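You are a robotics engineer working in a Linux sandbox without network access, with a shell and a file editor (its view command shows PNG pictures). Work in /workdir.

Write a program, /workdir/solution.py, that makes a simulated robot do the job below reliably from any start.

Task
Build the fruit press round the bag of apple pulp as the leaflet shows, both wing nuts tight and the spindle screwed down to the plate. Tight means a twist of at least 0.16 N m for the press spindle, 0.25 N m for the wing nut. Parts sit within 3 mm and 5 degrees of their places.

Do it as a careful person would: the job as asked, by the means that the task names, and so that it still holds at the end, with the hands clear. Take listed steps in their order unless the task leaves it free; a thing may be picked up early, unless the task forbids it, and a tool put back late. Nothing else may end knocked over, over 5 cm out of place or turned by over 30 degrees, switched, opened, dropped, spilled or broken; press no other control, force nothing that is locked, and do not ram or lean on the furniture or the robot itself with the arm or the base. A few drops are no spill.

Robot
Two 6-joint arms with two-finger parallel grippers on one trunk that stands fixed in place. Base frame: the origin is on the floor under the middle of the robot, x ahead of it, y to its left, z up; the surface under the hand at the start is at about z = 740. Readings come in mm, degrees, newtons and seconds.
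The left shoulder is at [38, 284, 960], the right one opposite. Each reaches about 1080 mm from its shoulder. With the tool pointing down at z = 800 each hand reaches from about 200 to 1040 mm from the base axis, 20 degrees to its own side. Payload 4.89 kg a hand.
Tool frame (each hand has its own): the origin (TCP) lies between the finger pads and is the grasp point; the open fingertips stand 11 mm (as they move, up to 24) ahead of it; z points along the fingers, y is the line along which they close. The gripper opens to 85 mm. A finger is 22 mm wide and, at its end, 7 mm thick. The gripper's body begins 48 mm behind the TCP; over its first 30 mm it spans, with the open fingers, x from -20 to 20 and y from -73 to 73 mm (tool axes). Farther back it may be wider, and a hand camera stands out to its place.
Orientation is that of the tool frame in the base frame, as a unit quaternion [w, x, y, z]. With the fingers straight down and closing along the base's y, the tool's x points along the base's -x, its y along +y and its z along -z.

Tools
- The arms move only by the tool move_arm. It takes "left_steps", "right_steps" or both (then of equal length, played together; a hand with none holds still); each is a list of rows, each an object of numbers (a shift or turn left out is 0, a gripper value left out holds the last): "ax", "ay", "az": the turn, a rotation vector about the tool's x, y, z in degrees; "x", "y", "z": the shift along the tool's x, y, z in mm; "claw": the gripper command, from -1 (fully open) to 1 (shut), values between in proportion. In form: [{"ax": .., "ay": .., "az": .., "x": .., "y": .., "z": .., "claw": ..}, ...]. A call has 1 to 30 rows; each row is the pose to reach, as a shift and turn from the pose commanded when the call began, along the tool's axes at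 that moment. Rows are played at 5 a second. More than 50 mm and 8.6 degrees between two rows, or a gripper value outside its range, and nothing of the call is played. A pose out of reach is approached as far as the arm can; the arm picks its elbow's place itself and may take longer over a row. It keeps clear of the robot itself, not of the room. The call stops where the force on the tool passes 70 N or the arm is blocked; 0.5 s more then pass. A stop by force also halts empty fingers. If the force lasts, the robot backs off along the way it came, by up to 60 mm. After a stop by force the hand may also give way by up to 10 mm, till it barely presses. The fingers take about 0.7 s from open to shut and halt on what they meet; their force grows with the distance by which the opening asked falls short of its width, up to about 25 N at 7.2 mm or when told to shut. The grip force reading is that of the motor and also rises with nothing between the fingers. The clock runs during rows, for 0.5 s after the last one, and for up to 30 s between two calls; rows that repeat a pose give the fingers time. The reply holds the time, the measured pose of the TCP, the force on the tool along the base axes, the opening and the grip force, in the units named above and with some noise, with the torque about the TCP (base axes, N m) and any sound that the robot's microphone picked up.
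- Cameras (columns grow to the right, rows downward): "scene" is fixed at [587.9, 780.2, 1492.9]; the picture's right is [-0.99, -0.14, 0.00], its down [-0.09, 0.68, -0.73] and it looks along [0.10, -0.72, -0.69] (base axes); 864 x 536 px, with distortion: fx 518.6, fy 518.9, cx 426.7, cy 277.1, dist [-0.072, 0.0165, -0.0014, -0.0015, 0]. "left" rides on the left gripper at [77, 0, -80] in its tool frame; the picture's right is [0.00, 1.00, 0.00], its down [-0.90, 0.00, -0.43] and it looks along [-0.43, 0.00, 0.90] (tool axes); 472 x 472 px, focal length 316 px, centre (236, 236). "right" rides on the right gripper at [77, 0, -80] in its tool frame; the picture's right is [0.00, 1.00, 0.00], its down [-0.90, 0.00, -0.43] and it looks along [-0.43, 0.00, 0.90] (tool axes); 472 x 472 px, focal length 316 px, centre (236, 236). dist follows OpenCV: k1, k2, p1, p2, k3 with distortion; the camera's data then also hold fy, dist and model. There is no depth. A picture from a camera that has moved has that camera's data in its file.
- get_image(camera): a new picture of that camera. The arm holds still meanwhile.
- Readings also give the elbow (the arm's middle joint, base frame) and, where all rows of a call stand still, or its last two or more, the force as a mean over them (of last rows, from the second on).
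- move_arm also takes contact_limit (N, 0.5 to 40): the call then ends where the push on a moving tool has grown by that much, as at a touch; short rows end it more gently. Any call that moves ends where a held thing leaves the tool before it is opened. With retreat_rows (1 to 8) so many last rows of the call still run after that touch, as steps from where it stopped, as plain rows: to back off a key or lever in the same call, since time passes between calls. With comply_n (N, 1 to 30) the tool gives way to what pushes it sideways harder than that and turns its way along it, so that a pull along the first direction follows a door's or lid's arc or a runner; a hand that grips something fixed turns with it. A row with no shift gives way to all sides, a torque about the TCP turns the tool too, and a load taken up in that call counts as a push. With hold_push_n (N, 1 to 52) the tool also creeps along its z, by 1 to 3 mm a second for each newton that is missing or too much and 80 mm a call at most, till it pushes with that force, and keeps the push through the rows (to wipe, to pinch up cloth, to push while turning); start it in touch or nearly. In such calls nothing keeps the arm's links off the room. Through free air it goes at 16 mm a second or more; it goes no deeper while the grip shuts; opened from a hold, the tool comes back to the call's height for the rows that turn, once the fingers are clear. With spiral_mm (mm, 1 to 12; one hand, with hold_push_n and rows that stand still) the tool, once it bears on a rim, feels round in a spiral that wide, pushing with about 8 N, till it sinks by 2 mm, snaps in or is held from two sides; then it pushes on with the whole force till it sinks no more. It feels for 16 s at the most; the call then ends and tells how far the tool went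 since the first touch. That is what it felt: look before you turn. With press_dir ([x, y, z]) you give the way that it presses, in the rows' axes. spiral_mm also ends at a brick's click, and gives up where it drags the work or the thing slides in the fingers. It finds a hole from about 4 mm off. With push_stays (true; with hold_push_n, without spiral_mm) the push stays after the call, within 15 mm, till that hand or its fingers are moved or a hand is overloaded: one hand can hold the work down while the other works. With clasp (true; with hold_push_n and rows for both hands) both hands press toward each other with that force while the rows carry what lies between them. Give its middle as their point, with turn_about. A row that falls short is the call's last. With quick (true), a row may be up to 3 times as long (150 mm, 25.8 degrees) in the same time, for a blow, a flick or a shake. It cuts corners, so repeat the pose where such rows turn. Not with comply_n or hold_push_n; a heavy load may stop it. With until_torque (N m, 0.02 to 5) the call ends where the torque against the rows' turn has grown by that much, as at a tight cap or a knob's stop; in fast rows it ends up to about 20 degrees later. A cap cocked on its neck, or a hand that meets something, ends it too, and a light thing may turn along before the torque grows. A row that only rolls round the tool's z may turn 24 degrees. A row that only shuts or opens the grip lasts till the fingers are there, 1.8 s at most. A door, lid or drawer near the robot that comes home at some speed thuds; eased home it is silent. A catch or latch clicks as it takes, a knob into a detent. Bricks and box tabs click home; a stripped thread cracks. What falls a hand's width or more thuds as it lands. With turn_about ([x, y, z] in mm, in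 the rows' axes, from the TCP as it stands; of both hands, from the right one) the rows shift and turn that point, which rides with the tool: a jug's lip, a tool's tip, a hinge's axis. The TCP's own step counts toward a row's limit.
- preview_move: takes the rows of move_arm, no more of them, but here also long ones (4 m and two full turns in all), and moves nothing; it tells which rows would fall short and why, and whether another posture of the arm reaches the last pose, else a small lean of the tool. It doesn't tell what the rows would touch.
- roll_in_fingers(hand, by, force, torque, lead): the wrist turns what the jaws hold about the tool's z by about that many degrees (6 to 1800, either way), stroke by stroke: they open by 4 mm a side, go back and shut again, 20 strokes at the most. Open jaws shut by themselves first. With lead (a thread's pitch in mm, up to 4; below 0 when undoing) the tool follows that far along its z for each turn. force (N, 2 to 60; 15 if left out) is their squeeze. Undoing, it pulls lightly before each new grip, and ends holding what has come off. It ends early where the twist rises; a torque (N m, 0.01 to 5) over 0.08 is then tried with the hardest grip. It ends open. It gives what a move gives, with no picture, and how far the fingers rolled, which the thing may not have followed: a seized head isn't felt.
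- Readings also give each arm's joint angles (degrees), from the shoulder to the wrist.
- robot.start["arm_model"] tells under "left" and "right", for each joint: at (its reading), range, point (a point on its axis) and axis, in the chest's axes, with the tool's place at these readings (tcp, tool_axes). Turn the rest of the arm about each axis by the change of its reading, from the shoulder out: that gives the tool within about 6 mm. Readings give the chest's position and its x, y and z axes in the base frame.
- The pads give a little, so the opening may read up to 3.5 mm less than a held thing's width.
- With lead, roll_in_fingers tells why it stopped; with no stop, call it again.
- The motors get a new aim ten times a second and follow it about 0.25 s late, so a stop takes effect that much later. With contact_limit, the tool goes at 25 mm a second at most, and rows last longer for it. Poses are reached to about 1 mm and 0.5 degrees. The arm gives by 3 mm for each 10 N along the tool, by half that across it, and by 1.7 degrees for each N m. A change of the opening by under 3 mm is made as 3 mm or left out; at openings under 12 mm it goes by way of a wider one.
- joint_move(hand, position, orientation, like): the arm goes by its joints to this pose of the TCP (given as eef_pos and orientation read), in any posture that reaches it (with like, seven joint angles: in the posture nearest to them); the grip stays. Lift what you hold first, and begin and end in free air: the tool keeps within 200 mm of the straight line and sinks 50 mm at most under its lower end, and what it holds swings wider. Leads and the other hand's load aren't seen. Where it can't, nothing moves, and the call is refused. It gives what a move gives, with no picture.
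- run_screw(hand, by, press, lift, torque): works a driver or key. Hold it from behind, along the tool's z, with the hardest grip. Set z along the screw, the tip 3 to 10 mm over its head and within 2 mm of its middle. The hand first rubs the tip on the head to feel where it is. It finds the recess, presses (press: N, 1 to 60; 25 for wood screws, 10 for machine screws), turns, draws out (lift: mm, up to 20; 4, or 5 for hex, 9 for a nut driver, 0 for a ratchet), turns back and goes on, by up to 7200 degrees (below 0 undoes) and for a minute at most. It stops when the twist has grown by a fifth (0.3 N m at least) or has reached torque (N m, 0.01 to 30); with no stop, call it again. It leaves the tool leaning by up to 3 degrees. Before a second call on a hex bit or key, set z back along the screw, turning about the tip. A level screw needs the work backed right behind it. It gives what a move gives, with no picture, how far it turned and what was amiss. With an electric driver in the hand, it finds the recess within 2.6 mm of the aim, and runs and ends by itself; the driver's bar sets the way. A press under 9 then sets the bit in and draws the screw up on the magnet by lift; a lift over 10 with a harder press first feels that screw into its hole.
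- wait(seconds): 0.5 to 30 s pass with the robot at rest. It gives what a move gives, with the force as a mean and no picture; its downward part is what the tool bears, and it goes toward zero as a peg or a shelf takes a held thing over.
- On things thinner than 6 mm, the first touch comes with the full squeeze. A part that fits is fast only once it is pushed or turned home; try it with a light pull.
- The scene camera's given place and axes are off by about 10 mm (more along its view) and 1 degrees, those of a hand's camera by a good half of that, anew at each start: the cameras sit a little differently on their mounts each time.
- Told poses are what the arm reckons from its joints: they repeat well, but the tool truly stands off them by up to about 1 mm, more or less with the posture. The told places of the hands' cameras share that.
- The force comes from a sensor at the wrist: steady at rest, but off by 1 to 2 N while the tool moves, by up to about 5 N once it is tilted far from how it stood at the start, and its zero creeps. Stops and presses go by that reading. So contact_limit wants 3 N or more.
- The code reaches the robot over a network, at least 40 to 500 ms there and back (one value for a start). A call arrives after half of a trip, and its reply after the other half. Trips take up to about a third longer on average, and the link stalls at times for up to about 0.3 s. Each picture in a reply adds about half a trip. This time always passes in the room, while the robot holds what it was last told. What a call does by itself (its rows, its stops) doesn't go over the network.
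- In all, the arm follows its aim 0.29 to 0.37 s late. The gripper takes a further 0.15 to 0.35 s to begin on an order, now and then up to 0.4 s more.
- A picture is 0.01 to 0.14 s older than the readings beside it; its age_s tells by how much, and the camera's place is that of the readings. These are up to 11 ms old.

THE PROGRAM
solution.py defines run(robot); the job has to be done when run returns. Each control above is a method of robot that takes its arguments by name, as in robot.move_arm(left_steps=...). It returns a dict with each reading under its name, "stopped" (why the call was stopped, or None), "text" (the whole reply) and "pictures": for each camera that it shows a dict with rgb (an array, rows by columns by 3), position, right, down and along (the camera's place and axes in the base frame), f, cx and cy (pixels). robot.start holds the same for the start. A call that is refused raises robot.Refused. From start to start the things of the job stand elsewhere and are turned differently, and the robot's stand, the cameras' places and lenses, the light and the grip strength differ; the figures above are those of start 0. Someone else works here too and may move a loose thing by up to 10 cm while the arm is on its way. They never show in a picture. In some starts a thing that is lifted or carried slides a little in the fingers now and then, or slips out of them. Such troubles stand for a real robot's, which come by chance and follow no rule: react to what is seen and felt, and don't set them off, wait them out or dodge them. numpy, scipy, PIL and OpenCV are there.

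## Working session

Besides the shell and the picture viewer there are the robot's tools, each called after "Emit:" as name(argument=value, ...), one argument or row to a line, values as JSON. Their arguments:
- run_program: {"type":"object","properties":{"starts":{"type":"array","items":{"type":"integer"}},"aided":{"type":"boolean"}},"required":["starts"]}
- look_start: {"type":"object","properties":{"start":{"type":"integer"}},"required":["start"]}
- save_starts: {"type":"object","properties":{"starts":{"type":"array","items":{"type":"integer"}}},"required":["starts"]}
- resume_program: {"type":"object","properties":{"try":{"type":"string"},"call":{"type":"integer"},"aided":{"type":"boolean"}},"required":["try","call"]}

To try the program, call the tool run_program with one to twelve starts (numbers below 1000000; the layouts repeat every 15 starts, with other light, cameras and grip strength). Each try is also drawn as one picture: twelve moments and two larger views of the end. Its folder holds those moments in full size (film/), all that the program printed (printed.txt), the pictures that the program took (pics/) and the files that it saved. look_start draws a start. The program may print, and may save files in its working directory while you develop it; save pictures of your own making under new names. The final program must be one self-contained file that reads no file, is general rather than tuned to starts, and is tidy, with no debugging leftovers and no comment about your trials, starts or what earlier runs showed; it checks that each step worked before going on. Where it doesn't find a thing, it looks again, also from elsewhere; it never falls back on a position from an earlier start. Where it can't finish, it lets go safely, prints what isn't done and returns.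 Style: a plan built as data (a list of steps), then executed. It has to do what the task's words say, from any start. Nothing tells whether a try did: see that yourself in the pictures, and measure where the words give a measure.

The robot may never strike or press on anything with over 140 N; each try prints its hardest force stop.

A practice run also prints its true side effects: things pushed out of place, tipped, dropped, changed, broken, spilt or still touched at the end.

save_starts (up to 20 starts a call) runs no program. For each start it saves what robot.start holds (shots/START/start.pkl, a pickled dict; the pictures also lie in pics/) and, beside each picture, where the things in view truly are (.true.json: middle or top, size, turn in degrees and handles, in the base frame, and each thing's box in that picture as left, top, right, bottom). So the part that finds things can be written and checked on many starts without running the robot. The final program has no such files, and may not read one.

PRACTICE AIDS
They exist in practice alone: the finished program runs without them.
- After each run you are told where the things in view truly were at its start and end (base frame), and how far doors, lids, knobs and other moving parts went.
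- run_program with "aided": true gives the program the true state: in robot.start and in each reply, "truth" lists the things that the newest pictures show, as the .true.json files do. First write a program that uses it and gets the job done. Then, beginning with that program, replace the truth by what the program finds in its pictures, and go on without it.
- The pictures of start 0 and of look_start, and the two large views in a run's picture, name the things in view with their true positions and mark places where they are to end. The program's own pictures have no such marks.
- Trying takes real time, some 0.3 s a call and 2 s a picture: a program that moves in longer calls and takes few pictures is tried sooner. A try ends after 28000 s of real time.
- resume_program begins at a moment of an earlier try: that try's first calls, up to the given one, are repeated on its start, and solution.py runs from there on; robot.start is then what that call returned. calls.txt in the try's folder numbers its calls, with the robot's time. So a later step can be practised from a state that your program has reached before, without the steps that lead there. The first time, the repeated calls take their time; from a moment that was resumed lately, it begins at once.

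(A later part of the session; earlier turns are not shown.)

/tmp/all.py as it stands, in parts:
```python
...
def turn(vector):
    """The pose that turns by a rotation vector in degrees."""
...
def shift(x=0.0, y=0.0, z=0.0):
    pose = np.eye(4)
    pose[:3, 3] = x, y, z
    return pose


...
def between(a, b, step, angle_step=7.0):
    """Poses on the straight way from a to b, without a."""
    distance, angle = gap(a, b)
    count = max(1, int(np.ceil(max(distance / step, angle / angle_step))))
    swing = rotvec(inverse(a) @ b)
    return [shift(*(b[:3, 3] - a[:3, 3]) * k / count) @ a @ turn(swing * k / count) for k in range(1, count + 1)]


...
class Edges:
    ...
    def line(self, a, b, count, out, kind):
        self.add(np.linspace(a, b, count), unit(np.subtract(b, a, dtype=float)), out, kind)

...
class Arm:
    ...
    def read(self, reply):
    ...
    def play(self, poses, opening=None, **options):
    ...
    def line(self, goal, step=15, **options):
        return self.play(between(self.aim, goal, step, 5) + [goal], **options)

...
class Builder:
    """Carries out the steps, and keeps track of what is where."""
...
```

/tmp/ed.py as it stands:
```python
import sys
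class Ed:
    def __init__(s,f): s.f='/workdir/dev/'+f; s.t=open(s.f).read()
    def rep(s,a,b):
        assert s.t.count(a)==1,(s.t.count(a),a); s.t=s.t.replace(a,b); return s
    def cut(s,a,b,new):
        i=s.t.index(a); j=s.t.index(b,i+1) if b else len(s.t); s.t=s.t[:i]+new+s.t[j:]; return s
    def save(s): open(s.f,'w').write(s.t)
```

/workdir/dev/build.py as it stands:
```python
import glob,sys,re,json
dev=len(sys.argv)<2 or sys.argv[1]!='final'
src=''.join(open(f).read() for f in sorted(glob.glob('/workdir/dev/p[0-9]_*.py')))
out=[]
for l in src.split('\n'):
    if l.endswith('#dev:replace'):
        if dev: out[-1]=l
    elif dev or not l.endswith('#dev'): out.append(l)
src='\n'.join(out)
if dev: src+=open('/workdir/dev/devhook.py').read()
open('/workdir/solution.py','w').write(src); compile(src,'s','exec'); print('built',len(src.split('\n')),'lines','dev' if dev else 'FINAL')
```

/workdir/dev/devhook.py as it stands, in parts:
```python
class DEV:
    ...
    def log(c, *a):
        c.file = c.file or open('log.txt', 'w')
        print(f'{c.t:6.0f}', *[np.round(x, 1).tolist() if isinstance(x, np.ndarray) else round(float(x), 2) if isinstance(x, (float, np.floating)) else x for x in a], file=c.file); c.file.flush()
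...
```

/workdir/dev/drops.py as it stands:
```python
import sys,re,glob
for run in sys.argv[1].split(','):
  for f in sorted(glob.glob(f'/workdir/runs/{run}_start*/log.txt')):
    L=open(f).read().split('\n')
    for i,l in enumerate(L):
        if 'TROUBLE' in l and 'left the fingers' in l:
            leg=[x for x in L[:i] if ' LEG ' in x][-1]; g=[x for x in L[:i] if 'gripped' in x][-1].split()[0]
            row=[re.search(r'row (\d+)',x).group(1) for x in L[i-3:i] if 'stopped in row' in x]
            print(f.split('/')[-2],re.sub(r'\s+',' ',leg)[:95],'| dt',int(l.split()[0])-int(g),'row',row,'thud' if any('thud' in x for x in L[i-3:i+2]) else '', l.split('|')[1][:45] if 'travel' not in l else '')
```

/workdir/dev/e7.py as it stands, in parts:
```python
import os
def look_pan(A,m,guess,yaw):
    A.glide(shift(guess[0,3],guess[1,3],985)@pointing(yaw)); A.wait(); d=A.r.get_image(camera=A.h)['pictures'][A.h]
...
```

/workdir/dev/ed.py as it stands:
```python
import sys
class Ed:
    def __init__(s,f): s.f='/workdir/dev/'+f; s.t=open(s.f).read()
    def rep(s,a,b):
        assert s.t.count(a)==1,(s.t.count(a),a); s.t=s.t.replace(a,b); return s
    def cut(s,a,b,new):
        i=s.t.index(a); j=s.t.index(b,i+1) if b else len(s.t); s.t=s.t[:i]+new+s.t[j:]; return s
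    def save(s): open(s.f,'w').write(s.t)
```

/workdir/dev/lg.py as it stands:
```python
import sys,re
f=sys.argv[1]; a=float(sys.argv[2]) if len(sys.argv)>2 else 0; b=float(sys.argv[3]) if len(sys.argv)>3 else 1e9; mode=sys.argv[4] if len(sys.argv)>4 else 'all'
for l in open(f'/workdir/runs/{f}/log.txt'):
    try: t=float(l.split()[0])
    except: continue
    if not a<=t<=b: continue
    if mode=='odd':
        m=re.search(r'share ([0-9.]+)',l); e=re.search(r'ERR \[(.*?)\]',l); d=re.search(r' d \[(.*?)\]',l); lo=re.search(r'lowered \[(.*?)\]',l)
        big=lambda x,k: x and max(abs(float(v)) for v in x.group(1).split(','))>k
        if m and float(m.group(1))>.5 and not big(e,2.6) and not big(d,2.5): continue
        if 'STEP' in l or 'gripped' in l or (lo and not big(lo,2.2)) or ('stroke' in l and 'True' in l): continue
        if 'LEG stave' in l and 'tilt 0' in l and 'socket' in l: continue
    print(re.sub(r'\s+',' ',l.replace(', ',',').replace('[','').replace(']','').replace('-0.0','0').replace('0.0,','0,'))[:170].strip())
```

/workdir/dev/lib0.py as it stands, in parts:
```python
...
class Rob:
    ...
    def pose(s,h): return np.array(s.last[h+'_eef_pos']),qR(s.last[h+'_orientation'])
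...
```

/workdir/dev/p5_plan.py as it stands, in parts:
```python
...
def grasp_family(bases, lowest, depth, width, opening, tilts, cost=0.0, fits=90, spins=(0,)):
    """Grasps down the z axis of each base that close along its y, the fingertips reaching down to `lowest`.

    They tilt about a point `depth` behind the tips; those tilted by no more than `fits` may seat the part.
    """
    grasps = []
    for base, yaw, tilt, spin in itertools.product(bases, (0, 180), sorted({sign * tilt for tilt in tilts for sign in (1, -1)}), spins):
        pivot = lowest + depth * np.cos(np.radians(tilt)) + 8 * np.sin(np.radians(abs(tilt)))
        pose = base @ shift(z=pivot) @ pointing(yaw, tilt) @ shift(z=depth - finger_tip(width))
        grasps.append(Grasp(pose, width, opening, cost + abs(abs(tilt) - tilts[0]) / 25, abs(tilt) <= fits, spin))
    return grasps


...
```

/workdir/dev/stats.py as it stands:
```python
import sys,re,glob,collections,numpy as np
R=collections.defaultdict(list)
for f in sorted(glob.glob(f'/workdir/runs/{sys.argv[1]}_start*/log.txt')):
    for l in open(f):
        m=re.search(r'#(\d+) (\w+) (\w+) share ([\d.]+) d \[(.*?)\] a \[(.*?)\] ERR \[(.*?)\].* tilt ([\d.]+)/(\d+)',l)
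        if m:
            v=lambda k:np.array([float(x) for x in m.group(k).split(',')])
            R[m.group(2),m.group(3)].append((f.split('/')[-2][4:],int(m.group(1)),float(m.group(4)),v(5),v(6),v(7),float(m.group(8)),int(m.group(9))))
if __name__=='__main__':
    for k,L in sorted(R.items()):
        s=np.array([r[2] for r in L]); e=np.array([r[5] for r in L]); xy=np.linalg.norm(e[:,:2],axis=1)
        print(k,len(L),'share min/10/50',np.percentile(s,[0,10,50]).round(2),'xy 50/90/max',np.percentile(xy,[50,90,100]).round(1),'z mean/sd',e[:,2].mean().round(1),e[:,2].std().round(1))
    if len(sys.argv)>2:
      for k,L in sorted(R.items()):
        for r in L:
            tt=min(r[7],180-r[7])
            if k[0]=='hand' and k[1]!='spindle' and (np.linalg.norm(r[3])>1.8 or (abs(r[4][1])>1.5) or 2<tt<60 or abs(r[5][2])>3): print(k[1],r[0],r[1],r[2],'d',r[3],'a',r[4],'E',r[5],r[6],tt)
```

```bash
cd /workdir/dev; python - <<'E'
from ed import Ed
Ed('p5_plan.py').rep('cost + abs(abs(tilt) - tilts[0]) / 25,','cost + abs(abs(tilt) - tilts[0]) / 25 + max(tilt - 30, 0) / 30,').save()
Ed('build.py').rep("if dev: src+=open('/workdir/dev/devhook.py').read()","import os\nif dev: src+=open('/workdir/dev/devhook.py').read()+(open('/workdir/dev/exp.py').read() if os.path.exists('/workdir/dev/exp.py') else '')").save()
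E
cat > exp.py <<'E'

def _caught(self, arm, hanging):
    base = arm.aim; axis = (self.scene.pan.pose @ shift(z=185))[:3, 3]
    about = lambda a: shift(*axis) @ turn(-Z * a) @ shift(*-axis)
    def pull(tag, pose):
        out = []
        for h in (0, 1.5, 3):
            arm.play([shift(z=h) @ pose] * 4); out.append(hanging - arm.force[2])
            if out[-1] > 3: break
        DEV.log('EXP', tag, np.array(out), 'z', arm.pose[2, 3] - base[2, 3]); return out[-1] > 2.5
    def press(d, pose):
        arm.play([shift(z=-d) @ pose] * 4); return arm.force - [0, 0, hanging]
    def undo(a):
        arm.line(shift(z=-0.3) @ about(a) @ base)
        arm.play(between(arm.aim, shift(z=0.5) @ about(-40) @ base, 10, 5)); arm.play([shift(z=2) @ about(-40) @ base] * 3)
        DEV.log('EXP undone', hanging - arm.force[2]); arm.play([shift(z=5) @ about(-40) @ base] * 3); DEV.log('EXP undone', hanging - arm.force[2])
        arm.play(between(arm.aim, shift(z=5) @ base, 10, 5)); arm.line(base, 2)
    for trial, (depth, angles) in enumerate([(1, [0]), (2.5, [0]), (4, [0]), (1, [5, 10, 20, 35, 60]), (2.5, [5, 10, 20, 35, 60]), (0.3, [10, 20, 35, 60]), (1, [15, 30, 60])]):
        last = 0
        for a in angles:
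            f = press(depth, about(last) @ base)
            if a: arm.play(between(arm.aim, shift(z=-depth) @ about(a) @ base, 10, 4))
            last = a
            if pull(f'depth {depth} turn {a} F {f.round(1).tolist()}', about(a) @ base): break
        undo(last)
    return True
Builder.caught = _caught
E
echo '{"state": "/workdir/runs/024_start23/state/0686.pkl", "stop": "tighten the spindle in the beam"}' > options.json; cd ..; python dev/build.py
```

```text
built 1898 lines dev
```

Emit:
resume_program(
  try="024_start23",
  call=686,
  aided=true,
)

```text
start 23: the program ran to its end; ended at 1678 s after 93 calls; force stops 0; side effects: none; picture: runs/025_start23/film.png
truly, at the start (base frame, mm): press pan middle [839.0, -27.0, 834.0], turned 91.0 degrees; stave middle [922.0, 190.0, 786.0], turned 108.0 degrees; stave middle [737.0, 431.0, 786.0], turned -173.0 degrees; stave middle [709.0, 93.0, 786.0], turned 92.0 degrees; stave middle [645.0, 197.0, 786.0], turned -107.0 degrees; stave middle [683.0, 11.0, 786.0], turned -68.0 degrees; stave middle [858.0, 156.0, 786.0], turned 129.0 degrees; stave middle [693.0, 405.0, 786.0], turned 93.0 degrees; stave middle [811.0, -223.0, 786.0], turned -55.0 degrees; muslin pulp bag middle [787.0, -318.0, 778.0], turned 3.0 degrees; steel hoop middle [942.0, 294.0, 748.0], turned 83.0 degrees; pressing plate middle [942.0, -226.0, 762.0], turned -51.0 degrees; cross beam middle [660.0, -379.0, 751.0], turned -81.0 degrees; wing nut middle [770.0, -477.0, 750.0], turned -106.0 degrees; wing nut middle [1043.0, -425.0, 750.0], turned 171.0 degrees; press spindle middle [912.0, -427.0, 794.0], turned -104.0 degrees
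truly, at the end (base frame, mm): press pan middle [758.0, -2.0, 834.0], turned 120.0 degrees; stave middle [791.0, -39.0, 836.0], turned 52.0 degrees; stave middle [781.0, 36.0, 836.0], turned 143.0 degrees; stave middle [742.0, 46.0, 836.0], turned 7.0 degrees; stave middle [756.0, -59.0, 836.0], turned -172.0 degrees; stave middle [696.0, -14.0, 836.0], turned -83.0 degrees; stave middle [707.0, 25.0, 836.0], turned 53.0 degrees; stave middle [801.0, 0.0, 836.0], turned -83.0 degrees; stave middle [717.0, -49.0, 836.0], turned 142.0 degrees; steel hoop middle [749.0, -6.0, 877.0], turned -36.0 degrees; pressing plate middle [749.0, -6.0, 878.0], turned -8.0 degrees; cross beam middle [749.0, -6.0, 916.0], turned -60.0 degrees; wing nut middle [799.0, -93.0, 931.0], turned -47.0 degrees; press spindle middle [749.0, -6.0, 974.0], turned -80.0 degrees
The press is built.
```

```bash
cd /workdir; python dev/lg.py 025_start23 0 9999 all | cut -c1-140
```

```text
1491 TEXT taken
1491 TEXT taken
1491 STEP put the spindle in the beam call 686 cpu 2
1491 LEG spindle right tilt 0 w 20 912.2,-426.0,746.0 -> the spindle in the beam
1499 #1 part spindle share 0.72 d 0.1,-0.4,0.2 a 0,0,-0.1 ERR 0.3,0.6,0.7 y-0 tilt 0.0/0
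1506 gripped 19.9 of 20 at -0.3,0.2,-0.4 F 0.2,0.3,0.5
1514 #2 hand spindle share 0.86 d 0.6,0,0.0 a 0,0,-0.1 ERR 0.4,0.2,0.2 y-0 tilt 0.0/0
1514 #2 press beam share 0.49 d -1.6,0,0.6 a 0,0,0 ERR -0.3,0.4,-0.9 y1 tilt 0.0/0
1519 #3 hand spindle share 0.72 d 0,0,0 a 0,0,0.0 ERR 0.3,0.2,0.9 y0 tilt 0.0/0
1519 #3 press beam share 0.56 d 0.3,-0.1,0.5 a 0,0,0 ERR 0,0.2,-0.4 y1 tilt 0.0/0
1524 lowered 0.3,-0.8,0.7 True F -0.1,0.4,0.0
1532 EXP depth 1 turn 0 F 0.3,0.3,0.9 -0.8,1.3,0.6 z 3.0
1537 EXP undone 0.76
1539 EXP undone 0.8
1551 EXP depth 2.5 turn 0 F 0,-0.6,4.0 -0.9,1.4,0.6 z 3.0
1557 EXP undone 0.6
1558 EXP undone 0.53
1570 EXP depth 4 turn 0 F 0,-0.7,5.9 -1.0,1.4,0.9 z 3.0
1576 EXP undone 0.47
1578 EXP undone 0.9
1589 EXP depth 1 turn 5 F 0.1,0.8,3.1 -1.3,4.0 z 0.0
1595 EXP undone 1.13
1597 EXP undone 0.7
1610 EXP depth 2.5 turn 5 F 0.2,-0.1,6.2 -1.0,1.8,7.3 z 0.7
1616 EXP undone 1.03
1618 EXP undone 0.67
1631 EXP depth 0.3 turn 10 F 0.5,-0.3,3.0 -3.3,1.3,4.4 z 0.9
1638 EXP undone 1.33
1639 EXP undone 0.61
1653 EXP depth 1 turn 15 F -2.3,-3.4,2.2 -0.4,1.4,5.1 z 0.5
1659 EXP undone 0.67
1660 EXP undone 0.84
1668 #4 part spindle share 0.48 d -0.5,0,0.1 a 0,0,1.3 ERR -0.5,0.2,-0.7 y17 tilt 0.0/0
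1668 accept? -0.5,0.0 0.1 0.0 0
```

```bash
cd /workdir; rm dev/exp.py; echo '{}' > dev/options.json
awk '$2>1281 && $2<1310' runs/024_start0/calls.txt | tr '\n' ';'; echo; grep -n "STEP" runs/024_start0/log.txt | awk '{printf "%s %s %s %s|",$2,$4,$5,$6}'; echo; t=$(grep "STEP tighten wing nut 1" runs/024_start0/log.txt | awk '{print $1}'); awk -v t=$t '$2>t+30 && $2<t+52' runs/024_start0/calls.txt | tr '\n' ';'; echo; python dev/lg.py 024_start0 $t $((t+230)) all | cut -c1-110 | awk 'NR<6 || NR>12' | head -24
```

```text
646 1281.4 s move_arm;647 1283.3 s move_arm;648 1284.5 s move_arm;649 1287.5 s move_arm;650 1289.1 s move_arm;651 1291.4 s move_arm;652 1294.3 s move_arm;653 1296.2 s move_arm;654 1297.5 s move_arm;655 1300.2 s move_arm;656 1301.9 s move_arm;657 1304.0 s move_arm;658 1307.8 s move_arm;659 1309.9 s move_arm;
0 find the parts|86 bring the pan|141 put the bag|181 put stave 1|221 put stave 2|261 put stave 3|296 put stave 4|335 put stave 5|377 put stave 6|413 put stave 7|448 put stave 8|496 put the hoop|530 put the plate|570 put the beam|607 put wing nut|669 tighten wing nut|897 put wing nut|978 tighten wing nut|1198 put the spindle|1260 tighten the spindle|1460 check the finished|
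334 700.9 s move_arm;335 703.6 s move_arm;336 704.9 s move_arm;337 706.8 s move_arm;338 710.9 s move_arm;339 713.0 s move_arm;340 715.7 s move_arm;341 717.0 s move_arm;342 718.6 s move_arm;
669 #79 part nut share 0.72 d 1.8,-1.7,0.1 a 0,0,2.7 ERR 1.0,0.2,-2.2 y-0 tilt 0.0/0
669 accept? 1.8,-1.7 0.1 0.0 0
669 STEP tighten wing nut 1 on its post call 316 cpu 61
671 #80 press pan share 0.52 d 0,-1.4,0.7 a 0,0,0.0 ERR -0.7,1.4,-1.5 y0 tilt 0.0/0
671 #81 part nut share 0.86 d 0.8,-1.0,1.2 a 0,0,0.5 ERR 0,-0.4,-0.3 y0 tilt 0.0/0
757 stroke 180 free True 821.0,-12.1,949.3 F 0,-1.9,-0.5 M 0.04 w 16.0 roll 90.0
768 stroke 180 free True 820.8,-12.0,948.7 F 0.1,-2.9,-1.1 M 0.03 w 15.5 roll 90.0
779 stroke 180 free True 821.0,-11.8,948.5 F -0.6,0.6,-1.0 M 0.03 w 15.5 roll 90.0
789 stroke 180 free True 820.9,-11.5,947.5 F 0.1,0.2,-0.6 M 0.03 w 16.0 roll 90.0
804 stroke 180 free True 820.8,-11.5,947.3 F -1.0,-0.1,-0.7 M 01 w 15.5 roll 90.0
821 stroke 180 free True 820.8,-11.3,946.3 F -1.2,0.9,-0.9 M 0.01 w 15.5 roll 90.0
831 stroke 180 free False 820.8,-11.8,946.6 F -0.1,0.4,-0.9 M -0.18 w 15.5 roll -48.8
835 tighten -45.3 M 0.05 w 15.5 F -0.6,0.4,-1.2
839 tighten -41.8 M 0.12 w 16.0 F 0.7,0.7,1.7
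843 tighten -38.3 M 0.11 w 16.0 F 1.0,0.6,1.6
846 tighten -34.8 M 0.2 w 16.0 F 0.4,0.5,1.2
850 tighten -31.3 M 0.2 w 16.0 F 0.9,0.7,1.9
854 tighten -27.8 M 0.27 w 16.0 F 0.4,0.2,1.8
858 tighten -24.3 M 0.3 w 16.0 F 0.6,0.8,1.5
862 tighten -20.8 M 0.35 w 16.5 F -0.4,0.6,2.2
866 tighten -17.3 M 0.39 w 16.8 F 0.7,0.6,1.0
870 tighten -13.8 M 0.44 w 16.8 F 0.8,0.8,1.4
879 tighten -10.3 M 0.46 w 17.2 F 0.8,0.5,0.9
888 tighten -6.8 M 0.55 w 17.2 F 0,0.4,-1.5
```

```bash
cd /workdir; wc dev/p*.py; ls runs | tail -30
```

```text
  151   834  5728 dev/p1_base.py
  210  1329 10293 dev/p2_edges.py
  110   790  5898 dev/p3_parts.py
  250  1554 12838 dev/p4_see.py
  444  2996 22582 dev/p5_plan.py
  140   699  6370 dev/p6_arm.py
  504  2739 24677 dev/p7_job.py
 1809 10941 88386 total
021_start0
021_start1
021_start14
021_start9
022_start0
023_start16
023_start17
023_start18
023_start19
023_start20
023_start21
023_start22
023_start23
023_start24
023_start25
023_start26
023_start27
024_start0
024_start13
024_start16
024_start18
024_start19
024_start2
024_start21
024_start22
024_start23
024_start27
024_start5
024_start9
025_start23
```

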